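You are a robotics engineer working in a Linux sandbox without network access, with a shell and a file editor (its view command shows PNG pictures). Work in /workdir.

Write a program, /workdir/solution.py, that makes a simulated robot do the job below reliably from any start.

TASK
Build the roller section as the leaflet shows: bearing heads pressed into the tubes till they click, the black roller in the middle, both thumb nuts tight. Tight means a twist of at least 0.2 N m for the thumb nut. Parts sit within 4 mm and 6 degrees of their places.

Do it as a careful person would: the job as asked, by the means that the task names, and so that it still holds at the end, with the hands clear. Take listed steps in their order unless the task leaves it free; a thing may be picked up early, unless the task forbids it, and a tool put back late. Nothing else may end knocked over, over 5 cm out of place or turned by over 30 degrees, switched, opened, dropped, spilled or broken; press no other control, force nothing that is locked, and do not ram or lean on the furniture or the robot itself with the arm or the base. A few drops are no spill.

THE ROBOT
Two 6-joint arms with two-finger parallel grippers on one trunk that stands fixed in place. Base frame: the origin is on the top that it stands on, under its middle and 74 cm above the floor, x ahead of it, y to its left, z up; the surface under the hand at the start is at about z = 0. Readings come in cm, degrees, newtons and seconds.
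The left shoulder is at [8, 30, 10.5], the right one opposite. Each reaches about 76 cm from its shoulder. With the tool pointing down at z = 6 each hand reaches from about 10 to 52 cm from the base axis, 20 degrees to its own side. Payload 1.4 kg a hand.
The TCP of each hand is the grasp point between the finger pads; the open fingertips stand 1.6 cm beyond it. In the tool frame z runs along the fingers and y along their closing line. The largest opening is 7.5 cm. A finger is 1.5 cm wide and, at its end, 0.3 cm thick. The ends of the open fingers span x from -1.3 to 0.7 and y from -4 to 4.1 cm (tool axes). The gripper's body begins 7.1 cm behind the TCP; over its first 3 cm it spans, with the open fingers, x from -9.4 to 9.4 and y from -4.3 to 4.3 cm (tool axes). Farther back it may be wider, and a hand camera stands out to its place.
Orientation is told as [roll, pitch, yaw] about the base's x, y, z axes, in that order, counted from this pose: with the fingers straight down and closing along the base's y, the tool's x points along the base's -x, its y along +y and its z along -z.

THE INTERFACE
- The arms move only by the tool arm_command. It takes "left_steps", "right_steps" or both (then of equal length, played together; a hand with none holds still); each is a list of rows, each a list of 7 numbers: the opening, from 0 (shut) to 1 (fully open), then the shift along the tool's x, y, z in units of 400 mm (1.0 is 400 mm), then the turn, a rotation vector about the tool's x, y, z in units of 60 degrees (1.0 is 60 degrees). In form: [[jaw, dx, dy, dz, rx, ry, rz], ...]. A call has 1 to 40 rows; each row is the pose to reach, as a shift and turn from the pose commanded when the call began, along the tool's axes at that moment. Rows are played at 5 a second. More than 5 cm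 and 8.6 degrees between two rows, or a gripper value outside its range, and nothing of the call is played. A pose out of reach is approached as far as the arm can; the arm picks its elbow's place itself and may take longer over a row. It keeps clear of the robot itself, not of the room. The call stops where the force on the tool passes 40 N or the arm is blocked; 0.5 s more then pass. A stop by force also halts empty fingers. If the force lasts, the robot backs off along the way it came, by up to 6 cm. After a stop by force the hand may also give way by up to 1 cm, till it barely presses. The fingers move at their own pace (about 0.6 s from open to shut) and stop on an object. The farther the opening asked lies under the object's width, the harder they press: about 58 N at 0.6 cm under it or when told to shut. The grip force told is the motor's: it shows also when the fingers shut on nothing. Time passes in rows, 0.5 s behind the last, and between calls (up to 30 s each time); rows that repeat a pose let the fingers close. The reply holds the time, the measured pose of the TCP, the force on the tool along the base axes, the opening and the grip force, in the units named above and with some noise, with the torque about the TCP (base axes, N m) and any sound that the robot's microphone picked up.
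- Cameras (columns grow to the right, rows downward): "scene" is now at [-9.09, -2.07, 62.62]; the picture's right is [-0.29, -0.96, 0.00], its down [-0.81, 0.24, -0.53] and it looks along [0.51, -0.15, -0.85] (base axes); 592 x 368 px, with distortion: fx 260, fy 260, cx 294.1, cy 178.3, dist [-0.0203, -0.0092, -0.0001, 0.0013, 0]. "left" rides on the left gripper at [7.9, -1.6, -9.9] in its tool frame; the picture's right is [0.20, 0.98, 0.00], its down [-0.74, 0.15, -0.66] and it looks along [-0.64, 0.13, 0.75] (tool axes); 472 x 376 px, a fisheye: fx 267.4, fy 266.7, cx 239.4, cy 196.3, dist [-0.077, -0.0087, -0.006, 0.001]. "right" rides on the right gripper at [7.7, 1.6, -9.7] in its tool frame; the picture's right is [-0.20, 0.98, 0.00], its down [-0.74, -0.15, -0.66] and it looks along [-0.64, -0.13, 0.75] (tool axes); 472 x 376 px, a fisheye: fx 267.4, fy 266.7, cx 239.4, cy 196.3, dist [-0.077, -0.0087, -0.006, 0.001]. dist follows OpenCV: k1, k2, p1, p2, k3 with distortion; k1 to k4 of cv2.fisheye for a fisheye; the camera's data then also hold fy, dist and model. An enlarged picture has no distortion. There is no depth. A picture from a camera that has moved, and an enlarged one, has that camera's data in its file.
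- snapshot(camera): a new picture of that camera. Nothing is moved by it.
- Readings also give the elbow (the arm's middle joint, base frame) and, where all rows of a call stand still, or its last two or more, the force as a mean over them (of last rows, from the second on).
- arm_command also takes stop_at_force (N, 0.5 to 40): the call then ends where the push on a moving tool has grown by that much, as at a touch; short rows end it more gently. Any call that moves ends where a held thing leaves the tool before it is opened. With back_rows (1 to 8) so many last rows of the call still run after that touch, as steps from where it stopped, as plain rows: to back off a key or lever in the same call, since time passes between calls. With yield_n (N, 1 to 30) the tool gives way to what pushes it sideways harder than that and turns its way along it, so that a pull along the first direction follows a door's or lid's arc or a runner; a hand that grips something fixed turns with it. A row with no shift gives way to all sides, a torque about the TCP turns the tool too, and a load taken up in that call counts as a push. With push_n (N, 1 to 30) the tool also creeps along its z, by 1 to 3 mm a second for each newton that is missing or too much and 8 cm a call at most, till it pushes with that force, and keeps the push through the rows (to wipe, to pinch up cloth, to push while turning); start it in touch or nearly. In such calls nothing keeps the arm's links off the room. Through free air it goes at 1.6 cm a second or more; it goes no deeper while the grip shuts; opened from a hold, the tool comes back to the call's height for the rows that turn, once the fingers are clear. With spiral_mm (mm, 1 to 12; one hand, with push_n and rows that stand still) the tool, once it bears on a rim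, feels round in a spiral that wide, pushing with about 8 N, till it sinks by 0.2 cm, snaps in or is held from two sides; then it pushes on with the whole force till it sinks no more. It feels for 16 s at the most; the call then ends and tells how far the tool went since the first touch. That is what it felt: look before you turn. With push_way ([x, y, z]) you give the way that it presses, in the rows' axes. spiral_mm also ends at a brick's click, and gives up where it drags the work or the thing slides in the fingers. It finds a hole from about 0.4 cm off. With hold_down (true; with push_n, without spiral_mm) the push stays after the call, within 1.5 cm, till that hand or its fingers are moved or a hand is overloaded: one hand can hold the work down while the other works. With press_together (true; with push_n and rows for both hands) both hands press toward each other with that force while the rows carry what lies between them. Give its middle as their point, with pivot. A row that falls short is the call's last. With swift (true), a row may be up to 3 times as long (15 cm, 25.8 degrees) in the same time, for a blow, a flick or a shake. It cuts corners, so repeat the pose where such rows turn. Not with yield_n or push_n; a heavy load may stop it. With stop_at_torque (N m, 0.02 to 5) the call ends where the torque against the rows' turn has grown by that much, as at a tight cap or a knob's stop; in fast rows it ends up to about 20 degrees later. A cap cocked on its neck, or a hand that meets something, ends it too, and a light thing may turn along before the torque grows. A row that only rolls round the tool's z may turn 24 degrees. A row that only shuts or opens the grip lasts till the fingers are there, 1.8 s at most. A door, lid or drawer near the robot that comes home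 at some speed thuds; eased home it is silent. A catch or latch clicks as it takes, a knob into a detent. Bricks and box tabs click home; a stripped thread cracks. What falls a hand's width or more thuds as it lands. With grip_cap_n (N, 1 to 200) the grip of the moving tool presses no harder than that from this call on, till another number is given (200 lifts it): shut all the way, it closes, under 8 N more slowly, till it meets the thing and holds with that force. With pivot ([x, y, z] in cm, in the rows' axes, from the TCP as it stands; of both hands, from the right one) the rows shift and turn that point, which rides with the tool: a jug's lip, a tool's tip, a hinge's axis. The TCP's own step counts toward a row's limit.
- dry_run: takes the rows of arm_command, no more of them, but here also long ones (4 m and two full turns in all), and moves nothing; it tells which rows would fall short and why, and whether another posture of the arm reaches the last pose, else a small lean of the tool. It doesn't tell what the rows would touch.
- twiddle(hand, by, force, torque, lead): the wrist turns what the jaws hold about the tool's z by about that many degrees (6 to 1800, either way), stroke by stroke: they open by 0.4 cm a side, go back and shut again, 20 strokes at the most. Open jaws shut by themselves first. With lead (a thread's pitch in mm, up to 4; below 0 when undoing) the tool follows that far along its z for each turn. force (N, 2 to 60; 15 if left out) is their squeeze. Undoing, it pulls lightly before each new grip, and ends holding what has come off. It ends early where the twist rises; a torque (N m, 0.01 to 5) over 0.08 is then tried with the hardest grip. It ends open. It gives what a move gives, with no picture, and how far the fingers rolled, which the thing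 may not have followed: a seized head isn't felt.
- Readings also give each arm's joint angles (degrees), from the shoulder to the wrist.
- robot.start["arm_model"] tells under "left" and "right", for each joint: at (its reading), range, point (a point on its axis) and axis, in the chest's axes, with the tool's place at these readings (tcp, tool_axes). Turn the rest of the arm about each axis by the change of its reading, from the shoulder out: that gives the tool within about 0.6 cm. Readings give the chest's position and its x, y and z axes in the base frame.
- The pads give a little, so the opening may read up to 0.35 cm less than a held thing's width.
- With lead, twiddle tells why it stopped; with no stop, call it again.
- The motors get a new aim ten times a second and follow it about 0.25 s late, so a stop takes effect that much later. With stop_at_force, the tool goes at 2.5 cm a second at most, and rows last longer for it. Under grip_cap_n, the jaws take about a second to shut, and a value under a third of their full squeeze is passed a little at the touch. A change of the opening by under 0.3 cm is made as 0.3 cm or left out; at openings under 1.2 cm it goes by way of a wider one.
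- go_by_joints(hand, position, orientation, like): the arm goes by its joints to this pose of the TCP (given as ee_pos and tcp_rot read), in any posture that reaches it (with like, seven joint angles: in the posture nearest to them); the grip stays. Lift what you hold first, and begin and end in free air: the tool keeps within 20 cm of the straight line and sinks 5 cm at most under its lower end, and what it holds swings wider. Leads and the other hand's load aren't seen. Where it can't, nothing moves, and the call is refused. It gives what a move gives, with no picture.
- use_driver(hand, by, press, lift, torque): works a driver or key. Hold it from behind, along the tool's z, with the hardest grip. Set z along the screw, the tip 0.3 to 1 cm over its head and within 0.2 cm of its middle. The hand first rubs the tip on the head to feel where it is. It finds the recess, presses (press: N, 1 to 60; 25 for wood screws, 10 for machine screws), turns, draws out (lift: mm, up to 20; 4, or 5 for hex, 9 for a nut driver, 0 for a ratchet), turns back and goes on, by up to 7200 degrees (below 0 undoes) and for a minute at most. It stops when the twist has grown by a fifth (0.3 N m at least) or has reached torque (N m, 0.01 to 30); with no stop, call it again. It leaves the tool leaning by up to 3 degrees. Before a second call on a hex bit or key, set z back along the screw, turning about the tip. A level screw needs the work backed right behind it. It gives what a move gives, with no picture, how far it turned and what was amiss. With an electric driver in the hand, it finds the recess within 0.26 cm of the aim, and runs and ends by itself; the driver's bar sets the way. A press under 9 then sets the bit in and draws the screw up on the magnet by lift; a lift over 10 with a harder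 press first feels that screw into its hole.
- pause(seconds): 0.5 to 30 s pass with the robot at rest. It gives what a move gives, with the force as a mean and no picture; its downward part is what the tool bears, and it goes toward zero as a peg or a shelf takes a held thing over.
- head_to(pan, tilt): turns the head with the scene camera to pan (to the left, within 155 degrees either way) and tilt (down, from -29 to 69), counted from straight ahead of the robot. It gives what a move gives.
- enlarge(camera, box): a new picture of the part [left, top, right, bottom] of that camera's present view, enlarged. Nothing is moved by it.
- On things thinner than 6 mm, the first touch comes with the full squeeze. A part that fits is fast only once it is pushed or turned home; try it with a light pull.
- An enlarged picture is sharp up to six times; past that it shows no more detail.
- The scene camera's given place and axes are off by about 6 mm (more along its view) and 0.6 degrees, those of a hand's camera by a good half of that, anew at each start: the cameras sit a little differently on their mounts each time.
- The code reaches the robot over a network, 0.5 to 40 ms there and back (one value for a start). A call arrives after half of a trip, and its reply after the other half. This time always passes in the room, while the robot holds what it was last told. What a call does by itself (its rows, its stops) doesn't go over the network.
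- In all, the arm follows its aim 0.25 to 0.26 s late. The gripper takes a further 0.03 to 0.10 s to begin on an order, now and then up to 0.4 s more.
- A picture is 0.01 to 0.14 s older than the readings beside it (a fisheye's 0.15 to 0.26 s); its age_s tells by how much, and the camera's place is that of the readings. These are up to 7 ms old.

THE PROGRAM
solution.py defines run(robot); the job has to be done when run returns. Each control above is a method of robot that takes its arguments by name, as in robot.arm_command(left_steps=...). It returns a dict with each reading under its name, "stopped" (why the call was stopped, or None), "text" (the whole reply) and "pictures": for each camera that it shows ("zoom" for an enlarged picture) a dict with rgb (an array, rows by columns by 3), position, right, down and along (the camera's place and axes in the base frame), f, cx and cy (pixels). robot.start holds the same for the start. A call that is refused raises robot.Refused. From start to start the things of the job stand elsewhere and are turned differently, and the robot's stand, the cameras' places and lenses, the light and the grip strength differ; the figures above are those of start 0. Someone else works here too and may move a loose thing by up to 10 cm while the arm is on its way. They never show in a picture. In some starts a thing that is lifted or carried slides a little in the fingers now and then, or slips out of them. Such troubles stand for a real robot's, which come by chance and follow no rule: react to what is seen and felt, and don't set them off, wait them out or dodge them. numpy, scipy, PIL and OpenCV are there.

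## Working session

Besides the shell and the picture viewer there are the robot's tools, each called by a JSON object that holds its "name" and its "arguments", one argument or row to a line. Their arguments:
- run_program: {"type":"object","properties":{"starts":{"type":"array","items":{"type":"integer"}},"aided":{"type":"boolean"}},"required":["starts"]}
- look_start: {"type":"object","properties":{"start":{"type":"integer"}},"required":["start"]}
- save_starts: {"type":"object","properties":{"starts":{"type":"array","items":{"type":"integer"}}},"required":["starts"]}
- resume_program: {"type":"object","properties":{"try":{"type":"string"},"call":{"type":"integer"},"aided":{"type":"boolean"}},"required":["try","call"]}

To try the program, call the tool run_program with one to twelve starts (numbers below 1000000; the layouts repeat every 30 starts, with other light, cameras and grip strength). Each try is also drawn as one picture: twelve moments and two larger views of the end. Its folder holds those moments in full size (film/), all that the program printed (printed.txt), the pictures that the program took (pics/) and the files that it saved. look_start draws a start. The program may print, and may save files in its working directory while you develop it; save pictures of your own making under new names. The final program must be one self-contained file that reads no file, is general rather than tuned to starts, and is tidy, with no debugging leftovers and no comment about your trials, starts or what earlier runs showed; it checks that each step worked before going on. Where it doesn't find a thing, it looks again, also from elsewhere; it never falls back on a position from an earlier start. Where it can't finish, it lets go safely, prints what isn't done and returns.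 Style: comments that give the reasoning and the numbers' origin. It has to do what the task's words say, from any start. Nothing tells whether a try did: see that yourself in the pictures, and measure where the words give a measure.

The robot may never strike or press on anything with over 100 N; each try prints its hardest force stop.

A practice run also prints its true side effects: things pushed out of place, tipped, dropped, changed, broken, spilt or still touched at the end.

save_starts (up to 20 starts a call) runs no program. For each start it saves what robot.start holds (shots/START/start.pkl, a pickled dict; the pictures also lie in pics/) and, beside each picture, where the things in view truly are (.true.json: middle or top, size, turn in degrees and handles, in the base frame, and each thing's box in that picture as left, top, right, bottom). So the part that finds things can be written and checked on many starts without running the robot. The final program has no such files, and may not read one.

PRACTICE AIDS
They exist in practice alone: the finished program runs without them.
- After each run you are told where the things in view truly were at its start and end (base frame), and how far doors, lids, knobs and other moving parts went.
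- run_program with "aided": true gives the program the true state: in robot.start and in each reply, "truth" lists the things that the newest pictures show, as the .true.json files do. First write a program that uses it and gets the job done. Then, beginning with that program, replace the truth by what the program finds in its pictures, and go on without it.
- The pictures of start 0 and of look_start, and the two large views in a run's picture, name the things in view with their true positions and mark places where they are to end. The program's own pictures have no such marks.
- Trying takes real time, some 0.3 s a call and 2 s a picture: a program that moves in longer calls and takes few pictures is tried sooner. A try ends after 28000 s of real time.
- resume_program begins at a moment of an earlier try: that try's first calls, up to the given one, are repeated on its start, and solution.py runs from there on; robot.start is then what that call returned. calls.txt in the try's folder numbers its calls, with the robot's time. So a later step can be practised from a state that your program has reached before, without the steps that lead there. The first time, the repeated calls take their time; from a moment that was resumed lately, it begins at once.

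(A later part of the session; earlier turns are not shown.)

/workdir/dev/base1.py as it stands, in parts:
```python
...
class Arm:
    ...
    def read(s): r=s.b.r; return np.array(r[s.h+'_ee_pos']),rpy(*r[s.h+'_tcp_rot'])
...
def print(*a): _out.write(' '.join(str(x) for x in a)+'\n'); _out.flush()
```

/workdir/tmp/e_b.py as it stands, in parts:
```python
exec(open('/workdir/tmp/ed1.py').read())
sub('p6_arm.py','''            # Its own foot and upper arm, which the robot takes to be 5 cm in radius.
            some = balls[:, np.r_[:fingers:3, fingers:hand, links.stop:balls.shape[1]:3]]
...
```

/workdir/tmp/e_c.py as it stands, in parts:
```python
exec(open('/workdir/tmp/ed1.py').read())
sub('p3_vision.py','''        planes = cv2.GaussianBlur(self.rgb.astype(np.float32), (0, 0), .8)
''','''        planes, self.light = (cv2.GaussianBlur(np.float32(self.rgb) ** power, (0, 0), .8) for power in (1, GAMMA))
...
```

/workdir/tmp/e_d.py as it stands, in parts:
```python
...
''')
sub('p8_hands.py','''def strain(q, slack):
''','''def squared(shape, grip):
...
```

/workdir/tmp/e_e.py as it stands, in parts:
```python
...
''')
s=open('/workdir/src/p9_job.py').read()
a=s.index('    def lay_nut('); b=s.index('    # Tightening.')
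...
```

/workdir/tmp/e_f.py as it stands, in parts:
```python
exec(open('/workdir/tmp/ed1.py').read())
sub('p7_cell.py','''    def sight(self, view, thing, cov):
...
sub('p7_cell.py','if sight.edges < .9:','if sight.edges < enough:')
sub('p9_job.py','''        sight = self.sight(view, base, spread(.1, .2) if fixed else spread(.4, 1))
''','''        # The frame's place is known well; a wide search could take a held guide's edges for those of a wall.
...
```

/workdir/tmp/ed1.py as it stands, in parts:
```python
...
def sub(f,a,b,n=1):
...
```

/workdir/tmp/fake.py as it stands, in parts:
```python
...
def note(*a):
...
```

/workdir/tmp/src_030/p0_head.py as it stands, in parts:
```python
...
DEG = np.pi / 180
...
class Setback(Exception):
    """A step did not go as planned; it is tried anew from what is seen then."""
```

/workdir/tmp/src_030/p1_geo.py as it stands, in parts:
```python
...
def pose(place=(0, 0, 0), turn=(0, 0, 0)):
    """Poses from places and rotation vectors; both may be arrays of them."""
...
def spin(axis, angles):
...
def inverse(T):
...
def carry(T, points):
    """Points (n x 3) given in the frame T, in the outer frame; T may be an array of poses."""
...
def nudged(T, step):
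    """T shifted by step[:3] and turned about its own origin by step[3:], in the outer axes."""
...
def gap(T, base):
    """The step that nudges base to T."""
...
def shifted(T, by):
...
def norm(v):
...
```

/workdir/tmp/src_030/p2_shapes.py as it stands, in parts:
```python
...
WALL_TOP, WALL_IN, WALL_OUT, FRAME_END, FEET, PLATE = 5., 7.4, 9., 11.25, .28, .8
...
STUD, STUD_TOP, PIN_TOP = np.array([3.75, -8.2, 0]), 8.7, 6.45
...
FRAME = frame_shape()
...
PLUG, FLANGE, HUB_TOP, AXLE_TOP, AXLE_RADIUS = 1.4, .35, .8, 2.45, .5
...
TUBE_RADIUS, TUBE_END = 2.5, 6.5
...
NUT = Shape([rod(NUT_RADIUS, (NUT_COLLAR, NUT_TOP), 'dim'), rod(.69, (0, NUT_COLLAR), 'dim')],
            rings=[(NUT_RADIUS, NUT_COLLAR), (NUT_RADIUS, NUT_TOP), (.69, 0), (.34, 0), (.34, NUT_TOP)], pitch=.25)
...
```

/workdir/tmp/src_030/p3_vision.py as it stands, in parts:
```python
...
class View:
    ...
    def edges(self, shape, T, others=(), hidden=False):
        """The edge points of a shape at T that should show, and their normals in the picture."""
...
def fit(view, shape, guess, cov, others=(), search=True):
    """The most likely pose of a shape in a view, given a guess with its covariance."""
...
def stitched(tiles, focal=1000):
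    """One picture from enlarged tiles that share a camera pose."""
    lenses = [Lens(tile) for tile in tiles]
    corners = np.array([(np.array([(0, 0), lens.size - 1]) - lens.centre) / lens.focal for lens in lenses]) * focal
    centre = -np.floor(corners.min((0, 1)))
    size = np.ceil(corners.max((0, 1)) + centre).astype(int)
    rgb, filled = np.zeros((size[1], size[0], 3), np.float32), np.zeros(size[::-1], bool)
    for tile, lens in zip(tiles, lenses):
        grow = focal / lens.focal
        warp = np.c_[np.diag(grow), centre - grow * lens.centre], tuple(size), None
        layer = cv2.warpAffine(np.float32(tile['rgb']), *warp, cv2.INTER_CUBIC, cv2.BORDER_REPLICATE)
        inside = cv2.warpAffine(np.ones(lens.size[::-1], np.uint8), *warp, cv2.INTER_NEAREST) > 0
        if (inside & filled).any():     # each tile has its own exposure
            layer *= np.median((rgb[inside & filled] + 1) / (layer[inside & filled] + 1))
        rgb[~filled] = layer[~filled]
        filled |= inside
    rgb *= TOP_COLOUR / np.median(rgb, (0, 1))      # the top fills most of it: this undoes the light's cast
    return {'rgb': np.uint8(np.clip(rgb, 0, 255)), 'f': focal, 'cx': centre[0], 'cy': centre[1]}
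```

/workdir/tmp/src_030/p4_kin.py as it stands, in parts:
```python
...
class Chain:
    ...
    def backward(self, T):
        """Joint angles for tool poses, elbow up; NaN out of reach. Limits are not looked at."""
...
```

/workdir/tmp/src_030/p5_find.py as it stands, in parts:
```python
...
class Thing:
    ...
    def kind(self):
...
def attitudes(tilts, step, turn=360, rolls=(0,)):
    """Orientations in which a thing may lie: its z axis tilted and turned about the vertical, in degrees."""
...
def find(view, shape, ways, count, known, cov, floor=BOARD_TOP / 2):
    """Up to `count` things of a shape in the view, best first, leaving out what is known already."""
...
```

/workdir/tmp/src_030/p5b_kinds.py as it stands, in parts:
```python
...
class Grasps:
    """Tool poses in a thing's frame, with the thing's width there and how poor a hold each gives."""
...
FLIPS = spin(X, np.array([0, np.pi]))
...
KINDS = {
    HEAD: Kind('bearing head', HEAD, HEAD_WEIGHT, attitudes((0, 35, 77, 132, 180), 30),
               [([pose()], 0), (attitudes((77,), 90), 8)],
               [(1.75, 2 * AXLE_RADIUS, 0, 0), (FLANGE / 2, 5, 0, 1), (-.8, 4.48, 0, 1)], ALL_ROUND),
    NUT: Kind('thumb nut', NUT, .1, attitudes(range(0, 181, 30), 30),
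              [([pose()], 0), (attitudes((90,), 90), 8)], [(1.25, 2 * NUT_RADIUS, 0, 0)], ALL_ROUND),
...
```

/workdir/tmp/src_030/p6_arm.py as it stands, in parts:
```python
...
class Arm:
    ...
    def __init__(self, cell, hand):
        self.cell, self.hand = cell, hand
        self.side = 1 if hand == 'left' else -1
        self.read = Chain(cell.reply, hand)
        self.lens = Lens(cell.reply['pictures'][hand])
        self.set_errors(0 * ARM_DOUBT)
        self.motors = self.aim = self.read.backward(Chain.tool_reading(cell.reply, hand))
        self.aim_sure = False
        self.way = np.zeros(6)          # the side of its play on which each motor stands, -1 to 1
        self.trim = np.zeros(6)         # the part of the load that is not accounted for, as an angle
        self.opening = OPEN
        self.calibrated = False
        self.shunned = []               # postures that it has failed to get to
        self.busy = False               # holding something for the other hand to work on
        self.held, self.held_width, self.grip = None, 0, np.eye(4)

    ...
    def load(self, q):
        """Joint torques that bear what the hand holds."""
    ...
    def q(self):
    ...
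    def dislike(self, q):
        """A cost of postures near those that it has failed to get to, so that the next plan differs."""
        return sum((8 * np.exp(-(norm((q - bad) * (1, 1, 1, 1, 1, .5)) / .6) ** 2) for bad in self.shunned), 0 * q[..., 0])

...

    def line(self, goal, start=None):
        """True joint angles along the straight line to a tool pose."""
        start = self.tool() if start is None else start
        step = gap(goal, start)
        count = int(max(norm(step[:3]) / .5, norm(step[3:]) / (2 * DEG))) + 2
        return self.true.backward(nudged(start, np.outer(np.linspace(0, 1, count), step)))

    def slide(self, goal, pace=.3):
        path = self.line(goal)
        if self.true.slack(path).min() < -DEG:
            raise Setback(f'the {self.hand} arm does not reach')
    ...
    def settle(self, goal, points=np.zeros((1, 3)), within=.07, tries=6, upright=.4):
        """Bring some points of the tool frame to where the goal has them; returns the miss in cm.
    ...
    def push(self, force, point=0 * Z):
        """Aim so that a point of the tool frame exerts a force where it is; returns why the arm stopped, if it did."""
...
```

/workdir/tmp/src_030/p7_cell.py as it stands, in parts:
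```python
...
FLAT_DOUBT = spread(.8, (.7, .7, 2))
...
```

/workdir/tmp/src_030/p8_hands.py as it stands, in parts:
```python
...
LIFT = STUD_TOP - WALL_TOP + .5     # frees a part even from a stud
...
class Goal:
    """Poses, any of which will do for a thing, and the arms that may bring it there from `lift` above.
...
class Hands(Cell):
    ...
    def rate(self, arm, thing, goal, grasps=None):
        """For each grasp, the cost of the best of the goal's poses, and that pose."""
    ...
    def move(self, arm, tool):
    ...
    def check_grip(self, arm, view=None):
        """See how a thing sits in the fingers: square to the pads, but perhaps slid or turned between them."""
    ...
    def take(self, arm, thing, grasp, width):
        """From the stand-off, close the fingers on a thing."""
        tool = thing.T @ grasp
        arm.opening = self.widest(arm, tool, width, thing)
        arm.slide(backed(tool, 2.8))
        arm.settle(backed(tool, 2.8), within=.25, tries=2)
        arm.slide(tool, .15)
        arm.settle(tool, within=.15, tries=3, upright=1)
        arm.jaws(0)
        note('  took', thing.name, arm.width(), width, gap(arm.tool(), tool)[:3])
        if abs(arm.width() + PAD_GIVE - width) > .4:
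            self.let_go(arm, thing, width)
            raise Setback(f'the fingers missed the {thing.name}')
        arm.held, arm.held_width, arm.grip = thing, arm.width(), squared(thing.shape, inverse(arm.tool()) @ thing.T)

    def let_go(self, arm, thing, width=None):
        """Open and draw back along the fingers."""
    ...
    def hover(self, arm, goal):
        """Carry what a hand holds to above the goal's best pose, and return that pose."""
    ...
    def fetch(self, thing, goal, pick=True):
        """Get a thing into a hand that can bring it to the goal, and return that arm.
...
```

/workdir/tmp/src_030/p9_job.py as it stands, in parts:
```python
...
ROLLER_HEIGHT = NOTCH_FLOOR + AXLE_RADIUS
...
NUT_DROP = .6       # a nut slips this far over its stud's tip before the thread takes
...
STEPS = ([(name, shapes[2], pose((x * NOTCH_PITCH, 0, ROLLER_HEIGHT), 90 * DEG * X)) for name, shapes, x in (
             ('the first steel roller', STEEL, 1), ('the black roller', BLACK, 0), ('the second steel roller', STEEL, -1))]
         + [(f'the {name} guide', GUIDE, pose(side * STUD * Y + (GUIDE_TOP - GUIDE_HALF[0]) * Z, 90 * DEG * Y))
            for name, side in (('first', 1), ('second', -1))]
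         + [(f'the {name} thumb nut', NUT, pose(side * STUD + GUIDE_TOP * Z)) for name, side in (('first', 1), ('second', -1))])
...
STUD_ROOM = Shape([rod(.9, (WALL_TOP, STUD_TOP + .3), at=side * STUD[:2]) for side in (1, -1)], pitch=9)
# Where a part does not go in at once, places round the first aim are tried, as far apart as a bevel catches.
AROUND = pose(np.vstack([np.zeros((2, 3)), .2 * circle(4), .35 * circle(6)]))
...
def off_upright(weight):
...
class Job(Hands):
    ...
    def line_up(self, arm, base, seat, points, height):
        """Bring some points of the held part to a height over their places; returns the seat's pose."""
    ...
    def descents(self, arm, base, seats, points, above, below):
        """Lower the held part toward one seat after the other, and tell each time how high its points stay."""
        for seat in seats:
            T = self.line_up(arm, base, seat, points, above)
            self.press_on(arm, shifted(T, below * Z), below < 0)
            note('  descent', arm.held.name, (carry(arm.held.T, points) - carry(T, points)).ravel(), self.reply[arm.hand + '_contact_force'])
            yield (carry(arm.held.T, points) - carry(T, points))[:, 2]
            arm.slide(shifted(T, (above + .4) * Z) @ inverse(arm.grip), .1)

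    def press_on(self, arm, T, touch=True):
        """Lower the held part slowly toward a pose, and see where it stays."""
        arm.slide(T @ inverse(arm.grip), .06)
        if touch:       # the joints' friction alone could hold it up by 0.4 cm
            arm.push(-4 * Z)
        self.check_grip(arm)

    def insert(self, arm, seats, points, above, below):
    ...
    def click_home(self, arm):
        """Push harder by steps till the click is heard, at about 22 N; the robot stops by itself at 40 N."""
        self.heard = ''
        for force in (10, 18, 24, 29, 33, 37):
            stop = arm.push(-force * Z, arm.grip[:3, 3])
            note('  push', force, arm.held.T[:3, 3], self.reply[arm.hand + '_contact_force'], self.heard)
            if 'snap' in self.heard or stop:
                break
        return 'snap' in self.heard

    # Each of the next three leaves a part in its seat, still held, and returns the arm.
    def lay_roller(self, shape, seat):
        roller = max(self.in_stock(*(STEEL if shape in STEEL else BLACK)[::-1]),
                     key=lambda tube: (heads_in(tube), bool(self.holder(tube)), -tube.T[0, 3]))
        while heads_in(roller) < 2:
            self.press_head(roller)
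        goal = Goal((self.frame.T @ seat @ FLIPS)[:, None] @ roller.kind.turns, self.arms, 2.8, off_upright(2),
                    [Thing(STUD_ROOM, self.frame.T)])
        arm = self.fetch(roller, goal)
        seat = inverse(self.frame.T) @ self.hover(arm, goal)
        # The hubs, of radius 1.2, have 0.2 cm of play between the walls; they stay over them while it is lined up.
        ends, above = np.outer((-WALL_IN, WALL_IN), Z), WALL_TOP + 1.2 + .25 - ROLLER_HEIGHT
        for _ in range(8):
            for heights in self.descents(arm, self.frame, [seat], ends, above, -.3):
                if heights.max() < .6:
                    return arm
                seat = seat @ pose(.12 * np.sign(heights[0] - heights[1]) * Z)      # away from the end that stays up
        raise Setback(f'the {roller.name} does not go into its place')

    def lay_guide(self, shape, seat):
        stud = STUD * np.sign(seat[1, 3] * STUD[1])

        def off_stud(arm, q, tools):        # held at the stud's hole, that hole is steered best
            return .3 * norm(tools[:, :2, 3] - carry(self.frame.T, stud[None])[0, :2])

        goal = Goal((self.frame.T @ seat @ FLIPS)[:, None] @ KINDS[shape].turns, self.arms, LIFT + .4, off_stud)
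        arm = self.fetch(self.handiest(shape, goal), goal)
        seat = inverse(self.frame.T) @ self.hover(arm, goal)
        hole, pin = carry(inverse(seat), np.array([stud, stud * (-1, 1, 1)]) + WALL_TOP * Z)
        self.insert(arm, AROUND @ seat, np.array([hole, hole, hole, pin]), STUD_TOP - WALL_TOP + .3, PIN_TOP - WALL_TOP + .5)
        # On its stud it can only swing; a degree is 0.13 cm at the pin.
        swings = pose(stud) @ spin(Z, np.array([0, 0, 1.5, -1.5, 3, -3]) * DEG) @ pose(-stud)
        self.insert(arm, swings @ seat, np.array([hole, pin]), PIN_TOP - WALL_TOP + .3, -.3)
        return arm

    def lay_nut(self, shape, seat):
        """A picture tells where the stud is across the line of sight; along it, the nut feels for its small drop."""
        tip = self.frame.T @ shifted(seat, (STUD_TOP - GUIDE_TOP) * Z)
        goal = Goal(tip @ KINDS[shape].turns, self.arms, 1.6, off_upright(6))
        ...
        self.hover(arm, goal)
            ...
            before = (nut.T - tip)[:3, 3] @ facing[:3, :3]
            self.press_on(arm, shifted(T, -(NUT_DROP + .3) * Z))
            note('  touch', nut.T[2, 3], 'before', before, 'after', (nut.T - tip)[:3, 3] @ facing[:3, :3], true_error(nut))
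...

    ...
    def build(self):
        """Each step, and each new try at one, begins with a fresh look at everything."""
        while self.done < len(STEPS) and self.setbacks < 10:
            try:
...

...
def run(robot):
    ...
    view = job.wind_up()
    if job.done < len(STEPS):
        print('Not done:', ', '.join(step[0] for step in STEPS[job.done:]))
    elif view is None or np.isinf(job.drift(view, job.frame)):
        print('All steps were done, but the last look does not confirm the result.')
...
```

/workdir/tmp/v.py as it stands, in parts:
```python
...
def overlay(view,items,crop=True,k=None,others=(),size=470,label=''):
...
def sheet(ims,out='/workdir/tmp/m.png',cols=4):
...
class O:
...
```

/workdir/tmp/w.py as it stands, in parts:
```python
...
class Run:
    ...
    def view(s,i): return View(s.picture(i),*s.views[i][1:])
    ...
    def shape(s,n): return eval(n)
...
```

```bash
cd /workdir; cat > tmp/ed2.py <<'EOF'
exec(open('/workdir/tmp/ed1.py').read())
sub('p6_arm.py','''    def line(self, goal, start=None):
        """True joint angles along the straight line to a tool pose."""
        start = self.tool() if start is None else start
        step = gap(goal, start)
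        count = int(max(norm(step[:3]) / .5, norm(step[3:]) / (2 * DEG))) + 2
        return self.true.backward(nudged(start, np.outer(np.linspace(0, 1, count), step)))

    def slide(self, goal, pace=.3):
        path = self.line(goal)
''','''    def line(self, goals):
        """True joint angles along straight lines through one or more tool poses."""
        stops, legs = [self.tool(), *goals.reshape(-1, 4, 4)], []
        for start, goal in zip(stops, stops[1:]):
            step = gap(goal, start)
            count = int(max(norm(step[:3]) / .5, norm(step[3:]) / (2 * DEG))) + 2
            legs.append(nudged(start, np.outer(np.linspace(0, 1, count), step)))
        return self.true.backward(np.vstack(legs))

    def slide(self, goals, pace=.3):
        path = self.line(goals)
''')
sub('p3_vision.py',"layer *= np.median((rgb[inside & filled] + 1) / (layer[inside & filled] + 1))","layer *= np.median((rgb[inside & filled] + 1) / (np.abs(layer[inside & filled]) + 1))")
s=open('/workdir/src/p9_job.py').read()
a=s.index("        goal = Goal((self.frame.T @ seat @ FLIPS)[:, None] @ roller.kind.turns"); b=s.index("    def lay_guide(")
s=s[:a]+'''        goal = Goal((self.frame.T @ seat @ FLIPS)[:, None] @ roller.kind.turns, self.arms, FLANGES_CLEAR, off_upright(2),
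                    [Thing(STUD_ROOM, self.frame.T)])
        arm = self.fetch(roller, goal)
        seat, ends = inverse(self.frame.T) @ self.hover(arm, goal), np.outer((-WALL_IN, WALL_IN), Z)
        self.line_up(arm, self.frame, seat, ends, FLANGES_CLEAR)
        for side, aim in zip((1, -1) * 3, AROUND @ seat):
            T = self.line_up(arm, self.frame, aim, ends, HUBS_CLEAR)
            axle = side * T[:3, 2]
            way = nudged(T, TILT_IN @ np.array([np.r_[axle, 0 * Z], np.r_[Z, 0 * Z], np.r_[0 * Z, np.cross(axle, Z)]]))
            # A hub on a wall stays 2.1 cm up. That is not pressed on: wedged aslant, the roller would lever a head out.
            if self.press_on(arm, way, T, ends).max() < 1.45 and self.press_on(arm, shifted(T, -.3 * Z), T, ends).max() < .6:
                return arm
            arm.slide(shifted(T, (HUBS_CLEAR + .4) * Z) @ inverse(arm.grip), .1)
        raise Setback(f'the {roller.name} does not go into its place')

    def clear_wall(self, outward):
        """Push the rollers off a wall with shut fingertips; a hub that touches it would lie 0.1 cm under the guide."""
        for _, _, seat in STEPS[:3]:
            # The flange is touched midway between its rim and the hub's.
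            flange = shifted(self.frame.T @ pose(seat[:3, 3] + 1.8 * Z), (TUBE_END + FLANGE) * outward)
            goal = Goal(shifted(flange, 1.6 * outward) @ KINDS[NUT].turns, self.arms, LIFT, off_upright(3))
            arm, costs, poses = min(((arm, *self.rate(arm, None, goal, FINGERTIPS)) for arm in self.arms),
                                    key=lambda plan: plan[1].min())
            if np.isinf(costs.min()):
                raise Setback('no hand can reach the end of a roller')
            tool = (poses @ FINGERTIPS.poses)[costs.argmin()]
            note('prod', arm.hand, costs.min(), tool[:3, 3], tool[:3, 2], tool[:3, 1] @ outward)
            arm.opening = 0
            self.move(arm, shifted(tool, LIFT * Z))
            arm.slide(tool, .2)
            arm.settle(tool, within=.2, tries=3, upright=1)
            arm.slide(shifted(tool, -1.5 * outward), .1)
            arm.push(-4 * outward, 1.6 * Z)       # a roller slides at about 3 N, the loaded frame at about 12
            note('  prodded', gap(arm.tool(), tool)[:3], gap(arm.tool(), tool)[:3] @ outward, self.reply[arm.hand + '_contact_force'])
            arm.slide(shifted(tool, np.outer((0, LIFT), Z)), .2)

'''+s[b:]
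open('/workdir/src/p9_job.py','w').write(s)
sub('p9_job.py','''            self.press_on(arm, shifted(T, below * Z), below < 0)
            note('  descent', arm.held.name, (carry(arm.held.T, points) - carry(T, points)).ravel(), self.reply[arm.hand + '_contact_force'])
            yield (carry(arm.held.T, points) - carry(T, points))[:, 2]
''','''            yield self.press_on(arm, shifted(T, below * Z), T, points)
''')
sub('p9_job.py','''    def press_on(self, arm, T, touch=True):
        """Lower the held part slowly toward a pose, and see where it stays."""
        arm.slide(T @ inverse(arm.grip), .06)
        if touch:       # the joints' friction alone could hold it up by 0.4 cm
            arm.push(-4 * Z)
        self.check_grip(arm)
''','''    def press_on(self, arm, way, seat, points):
        """Lower the held part slowly through poses, and see how high some points of it stay over their seat."""
        arm.slide(way @ inverse(arm.grip), .06)
        if way[..., 2, 3].min() < seat[2, 3]:       # the joints' friction alone could hold it up by 0.4 cm
            arm.push(-4 * Z)
        self.check_grip(arm)
        note('  descent', arm.held.name, (carry(arm.held.T, points) - carry(seat, points)).ravel(), self.reply[arm.hand + '_contact_force'])
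        return (carry(arm.held.T, points) - carry(seat, points))[:, 2]
''')
sub('p9_job.py',"            self.press_on(arm, shifted(T, -(NUT_DROP + .3) * Z))","            self.press_on(arm, shifted(T, -(NUT_DROP + .3) * Z), T, nut.shape.ends)")
sub('p9_job.py','''        stud = STUD * np.sign(seat[1, 3] * STUD[1])
''','''        stud, outward = STUD * np.sign(seat[1, 3] * STUD[1]), np.sign(seat[1, 3]) * self.frame.T[:3, 1]
        if not any(arm.held for arm in self.arms):      # else it was done before the guide was taken up
            self.clear_wall(outward)
''')
sub('p9_job.py','''PIN_TOP - WALL_TOP + .3, -.3)
        return arm
''','''PIN_TOP - WALL_TOP + .3, -.3)
        arm.push(4 * (outward - Z))     # the play of its holes takes it farther from the hubs
        return arm
''')
sub('p9_job.py','''# Where a part does not go in at once''','''# Between the walls a roller's flanges have 0.55 cm of play to each side, but its hubs, of radius 1.2, only 0.1.
FLANGES_CLEAR, HUBS_CLEAR = (WALL_TOP + radius + .3 - ROLLER_HEIGHT for radius in (TUBE_RADIUS + .1, 1.2))
# So one hub is dipped in well short of its wall and brought up against it; then the other one fits.
# Each stage is a shift along the axle, a height over the seat, and a tilt.
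TILT_IN = np.array([(.45, HUBS_CLEAR, 0), (.45, 1.5, 4.5 * DEG), (-.5, 1.5, 4.5 * DEG), (-.5, .9, 0)])
FINGERTIPS = Grasps([spin(Y, (180 - lean) * DEG) @ pose(-1.6 * Z) for lean in range(-30, 31, 10)], [0] * 7, [0] * 7)
# Where a part does not go in at once''')
# pop
sub('p9_job.py','''        self.heard = ''
        for force in (10, 18, 24, 29, 33, 37):
            stop = arm.push(-force * Z, arm.grip[:3, 3])
            note('  push', force, arm.held.T[:3, 3], self.reply[arm.hand + '_contact_force'], self.heard)
            if 'snap' in self.heard or stop:
                break
        return 'snap' in self.heard
''','''        clicks = self.heard.count('snap')
        for force in (10, 18, 24, 29, 33, 37):
            stop = arm.push(-force * Z, arm.grip[:3, 3])
            note('  push', force, arm.held.T[:3, 3], self.reply[arm.hand + '_contact_force'], self.heard.count('snap') - clicks)
            if self.heard.count('snap') > clicks or stop:
                break
        return self.heard.count('snap') > clicks
''')
sub('p9_job.py',"        while self.done < len(STEPS) and self.setbacks < 10:","        while self.done < len(STEPS) and self.setbacks < 10 and 'pop' not in self.heard:")
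sub('p9_job.py','''    if job.done < len(STEPS):
        print('Not done:', ', '.join(step[0] for step in STEPS[job.done:]))
''','''    left = ['a bearing head that has popped out again'] * ('pop' in job.heard) + [step[0] for step in STEPS[job.done:]]
    if left:
        print('Not done:', ', '.join(left))
''')
sub('p8_hands.py','''            self.let_go(arm, thing, width)
            raise Setback(f'the fingers missed''','''            arm.shunned.append(arm.q())
            self.let_go(arm, thing, width)
            raise Setback(f'the fingers missed''')
sub('p6_arm.py',"# postures that it has failed to get to","# postures that it has failed to get to or to grasp in")
sub('p6_arm.py','"""A cost of postures near those that it has failed to get to, so that the next plan differs."""','"""A cost of postures near the shunned ones, so that the next plan differs."""')
EOF
python tmp/ed2.py; sed -n 80,120p tmp/fake.py; cat tmp/k6.py; cat dev/x9.py dev/x8.py
```

```text
    c=build(s); t=time.time()
    try:
        while c.done<7:
            c.next_step(); LOG.append(('plans',))
            for a in c.arms: a.park()
        e='ok'
    except Setback as x: e='SETBACK '+str(x)
    except Exception: e=traceback.format_exc()[-900:]
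    print(s,e,f'sim {F.t:.0f} cpu {time.time()-t:.0f} mem {__import__("resource").getrusage(0).ru_maxrss>>10}',brief(),flush=True)
exec(open('/workdir/tmp/w.py').read())
R=Run(sys.argv[1]); ims=[]
for n in map(int,sys.argv[2:]):
    fs=[f for f in R.fits if f['n']==n]; v=R.view(fs[0]['view']); im=np.ascontiguousarray(v.rgb[...,::-1].copy()); k=800/im.shape[1]; im=cv2.resize(im,None,fx=k,fy=k,interpolation=cv2.INTER_CUBIC)
    done=set()
    for f in fs:
        if f['shape'] in done: continue
        done.add(f['shape'])
        for p in v.project(f['T'],v.edges(R.shape(f['shape']),f['T'],[O(R.shape(a),T) for a,T in f['others'] if a])[0]): cv2.circle(im,(int((p[0]+.5)*k),int((p[1]+.5)*k)),1,(255,0,255) if len(done)==1 else (0,0,255),-1)
    ims.append(im)
sheet(ims,cols=2)
def run(robot):
    c=restore(robot,RESUME); c.__class__=Job; c.call('pause',seconds=.5)
    a=c.right; nut=[t for t in c.things if t.shape is NUT][0]; axis=pose(nut.T[:3,3]); 
    def st(l,pic=True):
        if pic: c.close_up(a,np.vstack([nut.skin(),nut.skin()-1.*Z]),.5)
        r=c.reply
        note(l,a.q()[5]/DEG,(a.aim-a.motors)/DEG,a.tool()[:3,3],a.width(),r['right_finger_force'],r['right_contact_force'],r['right_moment'],[(t['centre'],t['tilt'],t.get('yaw')) for t in _S['truth'] if 'nut' in t['name'] and t['centre'][2]>6 or 'frame' in t['name']],c.heard)
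    tool0=pose(axis[:3,3]*(1,1,0)+10.4*Z)@spin(Z,np.arctan2(axis[1,3]+30,axis[0,3]-8))@spin(Y,np.pi)
    def path(a0,a1,dz): return a.true.backward(shifted(axis@spin(-Z,np.linspace(a0,a1,60)*DEG)@inverse(axis)@tool0,dz*Z))
    dz=-.64
    a.command(np.array([a.aim]*2),grip_cap_n=200); a.jaws(0); st('shut')
    try: a.follow(path(-115,115,dz),2,stop_at_torque=.12)
    except Setback as e: note(e)
    st('stop'); note(c.reply['text'])
    f=-gap(a.tool(),tool0)[5]/DEG
    for k in range(4):
        a.relax(); a.jaws(4.6); a.renew_aim(); a.follow(np.vstack([a.q(),path(f,-20,dz)]),1.); f=10; a.jaws(0); st('regrip')
        for g in (-20,-10,0):
            a.follow(path(g,g+10,dz),1.); st('step')
def run(robot):
    c=restore(robot,RESUME); c.__class__=Job; c.call('pause',seconds=.5)
    c.things=[t for t in c.things if not(t.shape is NUT and t.T[1,3]>30)]
    c.frame.T=shifted(c.frame.T,np.array([39.55,-7.0,0])-c.frame.T[:3,3])
    nut=[t for t in c.things if t.shape is NUT][0]
    seat = pose(STUD + STUD_TOP * Z)
    goal = Goal(c.frame.T @ seat @ KINDS[NUT].turns, [c.right], 1., lambda arm, q, tools: 30 * angle(tools[:, :3, 2], -Z)+2*np.abs(q[:,5]+90*DEG),retreat=0)
    a=c.fetch(nut,goal); c.hover(a,goal); note('q',a.q()/DEG,a.tool()[:3,2],a.grip[:3,3])
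    T=c.line_up(a,c.frame,seat,.3,np.zeros((1,3)),spread(.15,.3)); checkpoint(c,'lined')
    def st(l):
        c.close_up(a,np.vstack([nut.skin(),nut.skin()-1.5*Z]),.5); r=c.reply
        note(l,a.q()/DEG,a.tool()[:3,3],a.width(),r['right_contact_force'],r['right_moment'],[(t['centre'],t['tilt'],t.get('yaw')) for t in _S['truth'] if 'nut' in t['name'] and t['centre'][2]>6],c.heard)
    st('lined')
    a.slide(shifted(T,-.6*Z)@inverse(a.grip),.05); st('down')
    a.push(-3*Z,0*Z); st('push'); checkpoint(c,'pushed')
    for k in range(4):
        aim=a.aim.copy(); aim[5]+=45*DEG; a.drive(aim[None],1.); st('turn')
    checkpoint(c,'turned')
```

```bash
cd /workdir; cat > tmp/n1.py <<'EOF'
import pickle,sys,numpy as np,glob,re
np.set_printoptions(precision=2,suppress=True,linewidth=200)
for d in sorted(glob.glob('runs/028_*')+glob.glob('runs/030_*')):
    txt=open(d+'/out.txt').read(); D=pickle.load(open(d+'/dbg.pkl','rb'))
    hand=[];sur=[]
    for m in re.finditer(r"\[(\d+)\|\d+\]   sight frame ([\d.]+) ([\d.]+) (\d+) \[(.*?)\] ([\d.]+) (.*)",txt):
        n=int(m[1]); name,a,r=D['log'][n]
        row=(n,float(m[2]),float(m[3]),int(m[4]),np.linalg.norm(np.array(m[5].split(),float)))
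        (sur if a.get('camera')=='scene' else hand).append(row)
    h=np.array(hand); s=np.array(sur); s=s[s[:,3]>450] if (s[:,3]>450).any() else s
    fr=re.findall(r"\] frame ([\d.]+)",txt)
    print(d[5:],'hand n',len(h),'edges min/med',h[:,1].min(),np.median(h[:,1]),'score min',(h[:,1]+.5*np.minimum(h[:,2],.8)).min().round(2),'shift max',h[:,4].max().round(2),'| survey',np.sort(s[:,1])[:4],np.median(s[:,1]),'col',s[:,2].min(),'found',fr)
EOF
python tmp/n1.py; grep -n "SETBACK\|\] frame\|CHECKPOINT cal" runs/030_start40/out.txt | head; cat tmp/f3.py; cat tmp/v.py
```

```text
1:[14|12] SETBACK the frame is not in sight
2:[24|28] SETBACK the frame is not in sight
3:[34|44] frame 0.87 [36.45 -2.69  0.35] [0.99 0.13 0.01]
30:[68|128] CHECKPOINT calibrated
41:[103|186] CHECKPOINT calibrated
178:[283|523] SETBACK the left arm stopped: stopped in row 10 (left hand): the held thing left the tool; the commanded pose is now the measured one
exec(open('/workdir/tmp/w.py').read())
ims=[]; TR=[]
def true_error(thing,T=None):
    m=thing.middle(); n={'steel tube':'steel','black tube':'rubber'}.get(thing.name,thing.name)
    c=[t for t in TR if n in t['name'] and 'centre' in t]
    if not c: return ''
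    t=min(c,key=lambda t:norm(np.array(t['centre'])-m)); return f"{(m-t['centre']).round(1)} t{t['tilt']}/{angle(thing.T[:3,2],Z)/DEG:.0f}"
_n=note
def note(*a): pass
for name in sys.argv[2:]:
    name=SURVEYS[int(name)] if name.isdigit() else name; (s,v),=surveys([name]); R=Run(name); c=R.cell(); c.survey=lambda:v; t=time.time(); TR=truth(s)
    c.take_stock(); e={id(t):true_error(t) for t in c.things}
    print('==',s,f'{time.time()-t:.0f}s missing',[KINDS[k].name if k in KINDS else 'board' if k is BOARD else 'block' for k in c.missing],'leaflet',c.leaflet.shape is LEAFLET,'cradles',[len(b.cradles) for b in c.all_of(BOARD)],'frame',round(c.frame.score,2),e[id(c.frame)],'boards',[(round(t.score,2),t.T[:2,3].round(1).tolist()) for t in c.all_of(BOARD,BLOCK)])
    print('   ','; '.join(f"{t.name.split()[-1]} {t.score:.2f} {e[id(t)] if norm(np.array(e[id(t)].split(']')[0][1:].split(),float))>1.0 or 't0/' not in e[id(t)] and 't90/' not in e[id(t)] else ''}" for t in c.things if t.kind and (t.score<1.5 or norm(np.array(e[id(t)].split(']')[0][1:].split(),float))>1.0)),flush=True)
    im=drawballs(v,np.vstack([k.balls for k in c.clutter]))
    for th in c.things+[c.leaflet]:
        for p in v.project(th.T,th.shape.skin if th is c.leaflet else v.edges(th.shape,th.T)[0]): cv2.circle(im,(int(p[0]),int(p[1])),2,(255,0,255),-1)
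    for p in v.project(pose(),c.bare[c.bare[:,3]>4,:3]): cv2.circle(im,(int(p[0]),int(p[1])),3,(255,255,255),-1)
    ims.append(cv2.resize(im,None,fx=.42,fy=.42,interpolation=cv2.INTER_AREA))
sheet(ims,cols=1,out=f'/workdir/tmp/m{sys.argv[1]}.png')
import sys,pickle,json,time,glob
for f in ('p0_head','p1_geo','p2_shapes','p3_vision','p4_kin','p5_find'): exec(open(f'/workdir/src/{f}.py').read())
np.set_printoptions(precision=2,suppress=True,linewidth=200)
def overlay(view,items,crop=True,k=None,others=(),size=470,label=''):
    im=view.rgb[...,::-1].copy()
    pts=[]
    for shape,T in items:
        p,n=view.edges(shape,T,[o for o in others if o.T is not T])
        if len(p)==0: continue
        uv=view.project(T,p); noise=np.hypot(.4,.015*view.scale(T)); m=view.offsets(uv,n,4*noise); pts.append((uv,n,abs(m)<2*noise))
    lo=np.zeros(2,int); hi=view.lens.size
    if crop and pts:
        a=np.vstack([p[0] for p in pts]); c=(a.min(0)+a.max(0))/2; h=(a.max(0)-a.min(0)).max()*.56+4
        lo=np.maximum(c-h,0).astype(int); hi=np.minimum(c+h,hi).astype(int)
    im=im[lo[1]:hi[1],lo[0]:hi[0]]
    k=k or size/max(im.shape[:2])
    im=cv2.resize(im,None,fx=k,fy=k,interpolation=cv2.INTER_CUBIC)
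    for uv,n,ok in pts:
        for p,o in zip(uv,ok):
            q=((p-lo+.5)*k-.5)*16
            cv2.circle(im,(int(q[0]),int(q[1])),12,(0,255,0) if o else (0,0,255),-1,cv2.LINE_AA,4)
    cv2.putText(im,label,(3,12),0,.42,(255,0,255),1)
    return im
def sheet(ims,out='/workdir/tmp/m.png',cols=4):
    h=max(i.shape[0] for i in ims); w=max(i.shape[1] for i in ims); cols=min(cols,len(ims))
    M=np.zeros(((len(ims)+cols-1)//cols*h,cols*w,3),np.uint8)
    for k,i in enumerate(ims): M[k//cols*h:k//cols*h+i.shape[0],k%cols*w:k%cols*w+i.shape[1]]=i
    cv2.imwrite(out,M)
def log(run): return pickle.load(open(glob.glob(f'/workdir/runs/{run}*/log.pkl')[0],'rb'))
def pics(run,cam=None): return [(k,list(r['pictures'].values())[0],r) for n,k,r in log(run) if n in('snapshot','enlarge') and cam in (None,k['camera'])]
def qread(ch,r,h): return ch.backward(ch.tool_reading(r,h))
def drawballs(v,B,im=None):
    im=v.rgb[...,::-1].copy() if im is None else im
    for b in B:
        X_=carry(inverse(v.T),b[None,:3])[0]
        if X_[2]<b[3]+.3: continue
        u=v.lens.pixels(X_); r=b[3]/norm(X_)*v.lens.focal[0]
        cv2.circle(im,(int(u[0]),int(u[1])),int(r+.5),(0,255,255),1)
    return im
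def handview(ch,p,r,h):
    r=r['_read']; T=camera_pose(p); q=qread(ch,r,h); B=ch.balls(q,r[h+'_grip_width'])
    return View(p,T,B)
def refine(build,par,free,obs,iters=4,cov=spread(.3,.6)):
    """obs: list of [view,T]; build(par)->Shape"""
    for it in range(iters):
        sh=build(par); H=np.eye(len(free))/.3**2; g=np.zeros(len(free)); sc=[]
        shs=[build(dict(par,**{k:par[k]+1e-4})) for k in free]
        for o in obs:
            v=o[0]; s=fit(v,sh,o[1],cov,search=it==0); o[1]=T=s.T; sc.append(s.edges)
            eye=(inverse(T)@v.T)[:3,3]
            def raw(s_):
                hid=s_.hides; s_.hides=lambda e,p,**k:np.zeros(len(p),bool); P=s_.outline(eye)[0]; del s_.hides; return P
            P0=raw(sh); P,n=v.edges(sh,T)
            if len(P)<8: continue
            idx=np.argmin(((P[:,None]-P0[None])**2).sum(-1),1)
            u=v.project(T,P); noise=np.hypot(.4,.015*v.scale(T)); w_=noise*(3.5 if it<iters/2 else 2); m=v.offsets(u,n,2*w_)
            w=np.maximum(1-(m/(2*w_))**2,0)**2*min(1,30/len(P))/noise**2
            D=[]
            for s_ in shs:
                Q=raw(s_); D.append(((v.project(T,Q[idx])-u)*n).sum(1)/1e-4 if len(Q)==len(P0) else np.zeros(len(P)))
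            D=np.array(D).T; J=sensitivity(v,T,P,n)
            A=np.linalg.inv(J.T@(w[:,None]*J)+np.linalg.inv(cov)*.1); Bm=J.T@(w[:,None]*D)
            H+=D.T@(w[:,None]*D)-Bm.T@A@Bm; g+=D.T@(w*m)-Bm.T@A@(J.T@(w*m))
        d=np.linalg.solve(H,g)
        for k,x in zip(free,d): par[k]+=1.3*x
        print(it,round(np.mean(sc),3),{k:round(float(par[k]),3) for k in free})
    print('sd',np.sqrt(np.diag(np.linalg.inv(H))).round(3).tolist())
    return par
def truth(s):
    th={}
    for c in ('scene','left','right'):
        for t in json.load(open(f'/workdir/shots/{s}/pics/000_{c}.true.json'))['things']: th[(t['name'],tuple(t['centre']))]=t
    return list(th.values())
def tpose(t):
    n=t['name']; c=np.array(t['centre']); y=t.get('yaw',0)*DEG
    if n=='roller frame': return FRAME,pose(c*(1,1,0),(0,0,y+90*DEG))
    if n=='bearing head': return HEAD,pose(c-Z*(AXLE_TOP-PLUG)/2)
    if 'roller tube' in n: return (STEEL[0] if 'steel' in n else BLACK[0]),pose(c,(0,0,y))@spin(X,90*DEG)
    if n=='side guide': return GUIDE,pose(c,(0,0,y+90*DEG))@spin(Y,-90*DEG)
    if n=='thumb nut': return NUT,pose(c-Z*.9)
    if 'board' in n: return BOARD,pose(c*(1,1,0),(0,0,y+90*DEG))
    return None,None
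class O:
    def __init__(s,shape,T): s.shape,s.T=shape,TTraceback (most recent call last):
  File "/workdir/tmp/n1.py", line 4, in <module>
    txt=open(d+'/out.txt').read(); D=pickle.load(open(d+'/dbg.pkl','rb'))
                                                 ~~~~^^^^^^^^^^^^^^^^^^^
FileNotFoundError: [Errno 2] No such file or directory: 'runs/028_start1/dbg.pkl'
```

```bash
cd /workdir; sed -i "s#    txt=open(d+'/out.txt').read(); D=#    if not glob.glob(d+'/dbg.pkl'): continue\n    txt=open(d+'/out.txt').read(); D=#" tmp/n1.py; python tmp/n1.py; df -h /workdir | tail -1; du -sh runs
```

```text
028_start10 hand n 31 edges min/med 0.57 0.65 score min 0.97 shift max 0.3 | survey [0.67 0.67 0.68 0.68] 0.77 col 0.77 found ['1.13']
028_start11 hand n 40 edges min/med 0.61 0.715 score min 1.01 shift max 0.34 | survey [0.57 0.57 0.57 0.62] 0.625 col 0.75 found ['1.15']
028_start12 hand n 23 edges min/med 0.61 0.71 score min 1.01 shift max 0.33 | survey [0.59 0.6  0.65 0.67] 0.67 col 0.7 found ['1.13']
028_start15 hand n 23 edges min/med 0.58 0.65 score min 0.97 shift max 0.3 | survey [0.65 0.65 0.67 0.67] 0.67 col 0.73 found ['1.12']
028_start16 hand n 132 edges min/med 0.5 0.63 score min 0.9 shift max 0.46 | survey [0.64 0.64 0.64 0.65] 0.66 col 0.66 found ['1.05']
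028_start19 hand n 22 edges min/med 0.63 0.71 score min 1.03 shift max 0.23 | survey [0.68 0.69 0.69 0.71] 0.71 col 0.71 found ['1.14']
028_start3 hand n 16 edges min/med 0.68 0.745 score min 1.08 shift max 0.3 | survey [0.68 0.68 0.68 0.68] 0.68 col 0.91 found ['1.17']
028_start4 hand n 6 edges min/med 0.69 0.73 score min 1.09 shift max 0.26 | survey [0.67 0.67 0.67 0.67] 0.67 col 0.68 found ['1.13']
028_start6 hand n 6 edges min/med 0.63 0.685 score min 1.03 shift max 0.31 | survey [0.69 0.69 0.69 0.69] 0.74 col 0.77 found ['1.09']
028_start7 hand n 24 edges min/med 0.52 0.635 score min 0.92 shift max 0.42 | survey [0.61 0.62 0.68 0.69] 0.7 col 0.73 found ['1.14']
028_start9 hand n 15 edges min/med 0.66 0.75 score min 1.06 shift max 0.2 | survey [0.64 0.67 0.68 0.69] 0.69 col 0.75 found ['1.12']
030_start30 hand n 22 edges min/med 0.67 0.71 score min 1.03 shift max 0.52 | survey [0.63 0.65 0.66 0.67] 0.67 col 0.76 found ['1.12']
030_start31 hand n 15 edges min/med 0.65 0.72 score min 1.05 shift max 0.16 | survey [0.66 0.66 0.67 0.67] 0.67 col 0.79 found ['1.08']
030_start33 hand n 23 edges min/med 0.55 0.65 score min 0.92 shift max 0.56 | survey [0.59 0.59 0.63 0.69] 0.69 col 0.7 found ['1.13']
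030_start34 hand n 12 edges min/med 0.61 0.665 score min 1.01 shift max 0.21 | survey [0.67 0.68 0.68 0.69] 0.7 col 0.71 found ['1.12']
030_start36 hand n 18 edges min/med 0.53 0.645 score min 0.93 shift max 0.25 | survey [0.51 0.55 0.63 0.64] 0.64 col 0.71 found ['1.07', '0.88']
030_start40 hand n 14 edges min/med 0.58 0.73 score min 0.98 shift max 0.24 | survey [0.61 0.67 0.7  0.7 ] 0.705 col 0.71 found ['0.87']
030_start41 hand n 24 edges min/med 0.53 0.67 score min 0.92 shift max 0.35 | survey [0.57 0.58 0.61 0.65] 0.65 col 0.53 found ['1.05']
030_start44 hand n 28 edges min/med 0.49 0.655 score min 0.89 shift max 0.38 | survey [0.68 0.69 0.72 0.76] 0.77 col 0.68 found ['1.19']
030_start46 hand n 13 edges min/med 0.6 0.72 score min 1.0 shift max 0.17 | survey [0.63 0.64 0.67 0.71] 0.71 col 0.76 found ['1.17']
030_start48 hand n 17 edges min/med 0.44 0.47 score min 0.84 shift max 0.28 | survey [0.6 0.6 0.6 0.6] 0.6 col 0.83 found ['1.13']
/dev/vda        252G  5.6G   76G   7% /
4.0G	runs
```

```bash
cd /workdir; cat > tmp/n2.py <<'EOF'
exec(open('/workdir/tmp/w.py').read())
for name in sys.argv[1:]:
    R=Run(name); fs=[f for f in R.fits if f['shape'] and f['shape'].startswith(('ASM','FRAME')) and f['cov'][0,0]<.011 and f['search']]
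    out=[]
    for f in fs[::max(1,len(fs)//5)]:
        v=R.view(f['view']); ot=[O(R.shape(n),T) for n,T in f['others'] if n]; sh=R.shape(f['shape']); e=[]
        for d in ((1.2,0),(0,1.2),(-2,1),(3,3)):
            g=f['T']@pose((*d,0)); s=max((fit(v,sh,g,k*f['cov'],ot) for k in (1,9)),key=lambda s:s.score)
            e.append(f"{s.edges:.2f}/{s.score:.2f}/{norm((s.T-f['T'])[:3,3]):.1f}")
        print(name,f['n'],f['shape'],f"{f['edges']:.2f}",' '.join(e),flush=True)
EOF
(OMP_NUM_THREADS=1 python tmp/n2.py 030_start48 030_start44 > tmp/o1.txt &  OMP_NUM_THREADS=1 python tmp/n2.py 030_start30 030_start46 > tmp/o2.txt; wait); cat tmp/o1.txt tmp/o2.txt
cat > tmp/n3.py <<'EOF'
exec(open('/workdir/tmp/w.py').read())
R=Run('030_start40'); idx=[i for i,v in enumerate(R.views) if isinstance(v[0]['rgb'],str)]; ims=[]
for i in idx[:3]:
    v=R.view(i); f=find(v,FRAME,attitudes((0,),1,rolls=range(0,180,3)),1,[],FLAT_DOUBT,FEET)
    print(i,[(t.score,t.T[:3,3]) for t in f])
    if f:
        s=fit(v,FRAME,f[0].T,FLAT_DOUBT); print(s.edges,s.weakest,s.colour,s.count,len(v.edges(FRAME,s.T,hidden=True)[0]),s.T[:3,3])
        ims.append(overlay(v,[(FRAME,f[0].T)],size=600))
sheet(ims,cols=3)
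EOF
python tmp/n3.py
```

```text
030_start48 216 FRAME 0.80 0.79/1.19/0.2 0.79/1.19/0.2 0.79/1.19/0.2 0.45/0.85/2.0
030_start48 520 ASM(2) 0.60 0.45/0.85/0.8 0.60/0.96/0.1 0.60/0.96/0.1 0.22/0.46/2.8
030_start48 617 ASM(4) 0.44 0.48/0.88/0.1 0.47/0.87/0.1 0.40/0.78/1.6 0.25/0.55/3.1
030_start48 665 ASM(4) 0.45 0.48/0.88/0.3 0.46/0.85/0.1 0.40/0.79/0.7 0.25/0.55/3.3
030_start48 713 ASM(4) 0.43 0.42/0.82/0.3 0.46/0.86/0.1 0.41/0.78/0.8 0.25/0.52/3.1
030_start44 243 FRAME 0.79 0.79/1.19/0.0 0.79/1.19/0.0 0.69/1.09/0.2 0.19/0.59/4.2
030_start44 467 ASM(1) 0.68 0.69/1.09/0.0 0.68/1.08/0.0 0.38/0.78/1.7 0.11/0.51/4.1
030_start44 531 ASM(1) 0.66 0.65/1.05/0.0 0.64/1.04/0.0 0.65/1.05/0.0 0.15/0.54/4.1
030_start44 744 ASM(2) 0.51 0.50/0.90/0.2 0.51/0.91/0.1 0.51/0.91/0.1 0.22/0.62/4.1
030_start44 831 ASM(4) 0.60 0.59/0.99/0.0 0.59/0.99/0.0 0.59/0.99/0.1 0.37/0.70/3.9
030_start44 859 ASM(4) 0.52 0.49/0.88/0.5 0.54/0.93/0.5 0.44/0.84/0.8 0.45/0.82/3.1
030_start30 252 FRAME 0.78 0.77/1.17/0.1 0.79/1.19/0.1 0.77/1.17/0.1 0.37/0.77/3.7
030_start30 470 ASM(1) 0.69 0.70/1.10/0.0 0.70/1.10/0.0 0.70/1.10/0.0 0.25/0.65/4.1
030_start30 502 ASM(1) 0.76 0.76/1.16/0.0 0.76/1.16/0.0 0.76/1.16/0.0 0.24/0.64/3.9
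030_start30 547 ASM(1) 0.69 0.69/1.09/0.0 0.69/1.09/0.0 0.69/1.09/0.0 0.21/0.61/4.2
030_start30 727 ASM(2) 0.70 0.48/0.85/0.5 0.56/0.86/0.2 0.70/1.04/0.0 0.15/0.55/4.1
030_start30 806 ASM(4) 0.76 0.65/1.05/0.2 0.75/1.15/0.0 0.75/1.15/0.0 0.22/0.55/3.0
030_start46 204 FRAME 0.90 0.90/1.30/0.0 0.90/1.30/0.0 0.46/0.86/1.3 0.20/0.60/3.5
030_start46 370 ASM(1) 0.72 0.72/1.12/0.0 0.72/1.12/0.0 0.72/1.12/0.0 0.23/0.57/3.8
030_start46 392 ASM(1) 0.72 0.72/1.12/0.0 0.72/1.12/0.0 0.72/1.12/0.0 0.23/0.63/4.1
030_start46 533 ASM(2) 0.60 0.60/1.00/0.0 0.60/1.00/0.0 0.59/0.99/0.0 0.18/0.51/4.1
030_start46 569 ASM(3) 0.70 0.70/1.10/0.1 0.70/1.10/0.0 0.35/0.75/1.6 0.16/0.50/3.6
030_start46 614 ASM(4) 0.66 0.67/1.07/0.0 0.67/1.07/0.0 0.66/1.06/0.0 0.23/0.43/3.4
030_start46 673 ASM(5) 0.71 0.71/1.11/0.0 0.71/1.11/0.0 0.39/0.79/1.6 0.20/0.43/4.0
0 [(np.float64(0.6483358150062459), array([37.52, 23.11, -0.78]))]
0.28066658391924193 0.2541307520738952 0.9682539682539683 370 370 [38.08 23.21 -1.21]
1 [(np.float64(0.6381354071566948), array([37.05, 23.02, -0.36]))]
0.242653891268072 0.2282992876088424 0.9841269841269841 371 371 [37.12 23.04 -0.42]
2 [(np.float64(0.8712629327171592), array([36.45, -2.69,  0.34]))]
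0.7900193313375172 0.6484787794728756 0.3076923076923077 346 346 [36.46 -2.69  0.34]
```

```bash
cd /workdir; cat > tmp/n3.py <<'EOF'
exec(open('/workdir/tmp/w.py').read())
R=Run('030_start40'); idx=[i for i,v in enumerate(R.views) if isinstance(v[0]['rgb'],str)]; ims=[]
v=R.view(idx[0]); im=v.rgb[...,::-1].copy(); m=im.copy(); m[v.colours['top']]=(0,120,0); m[v.colours['plain']]=(200,200,200); m[v.colours['blue']]=(255,0,0)
print(np.median(v.rgb,(0,1)))
sheet([cv2.resize(i,None,fx=.5,fy=.5,interpolation=cv2.INTER_AREA) for i in (im,m)],cols=1)
EOF
python tmp/n3.py
```

```text
[ 97.5 123.5 100. ]
```

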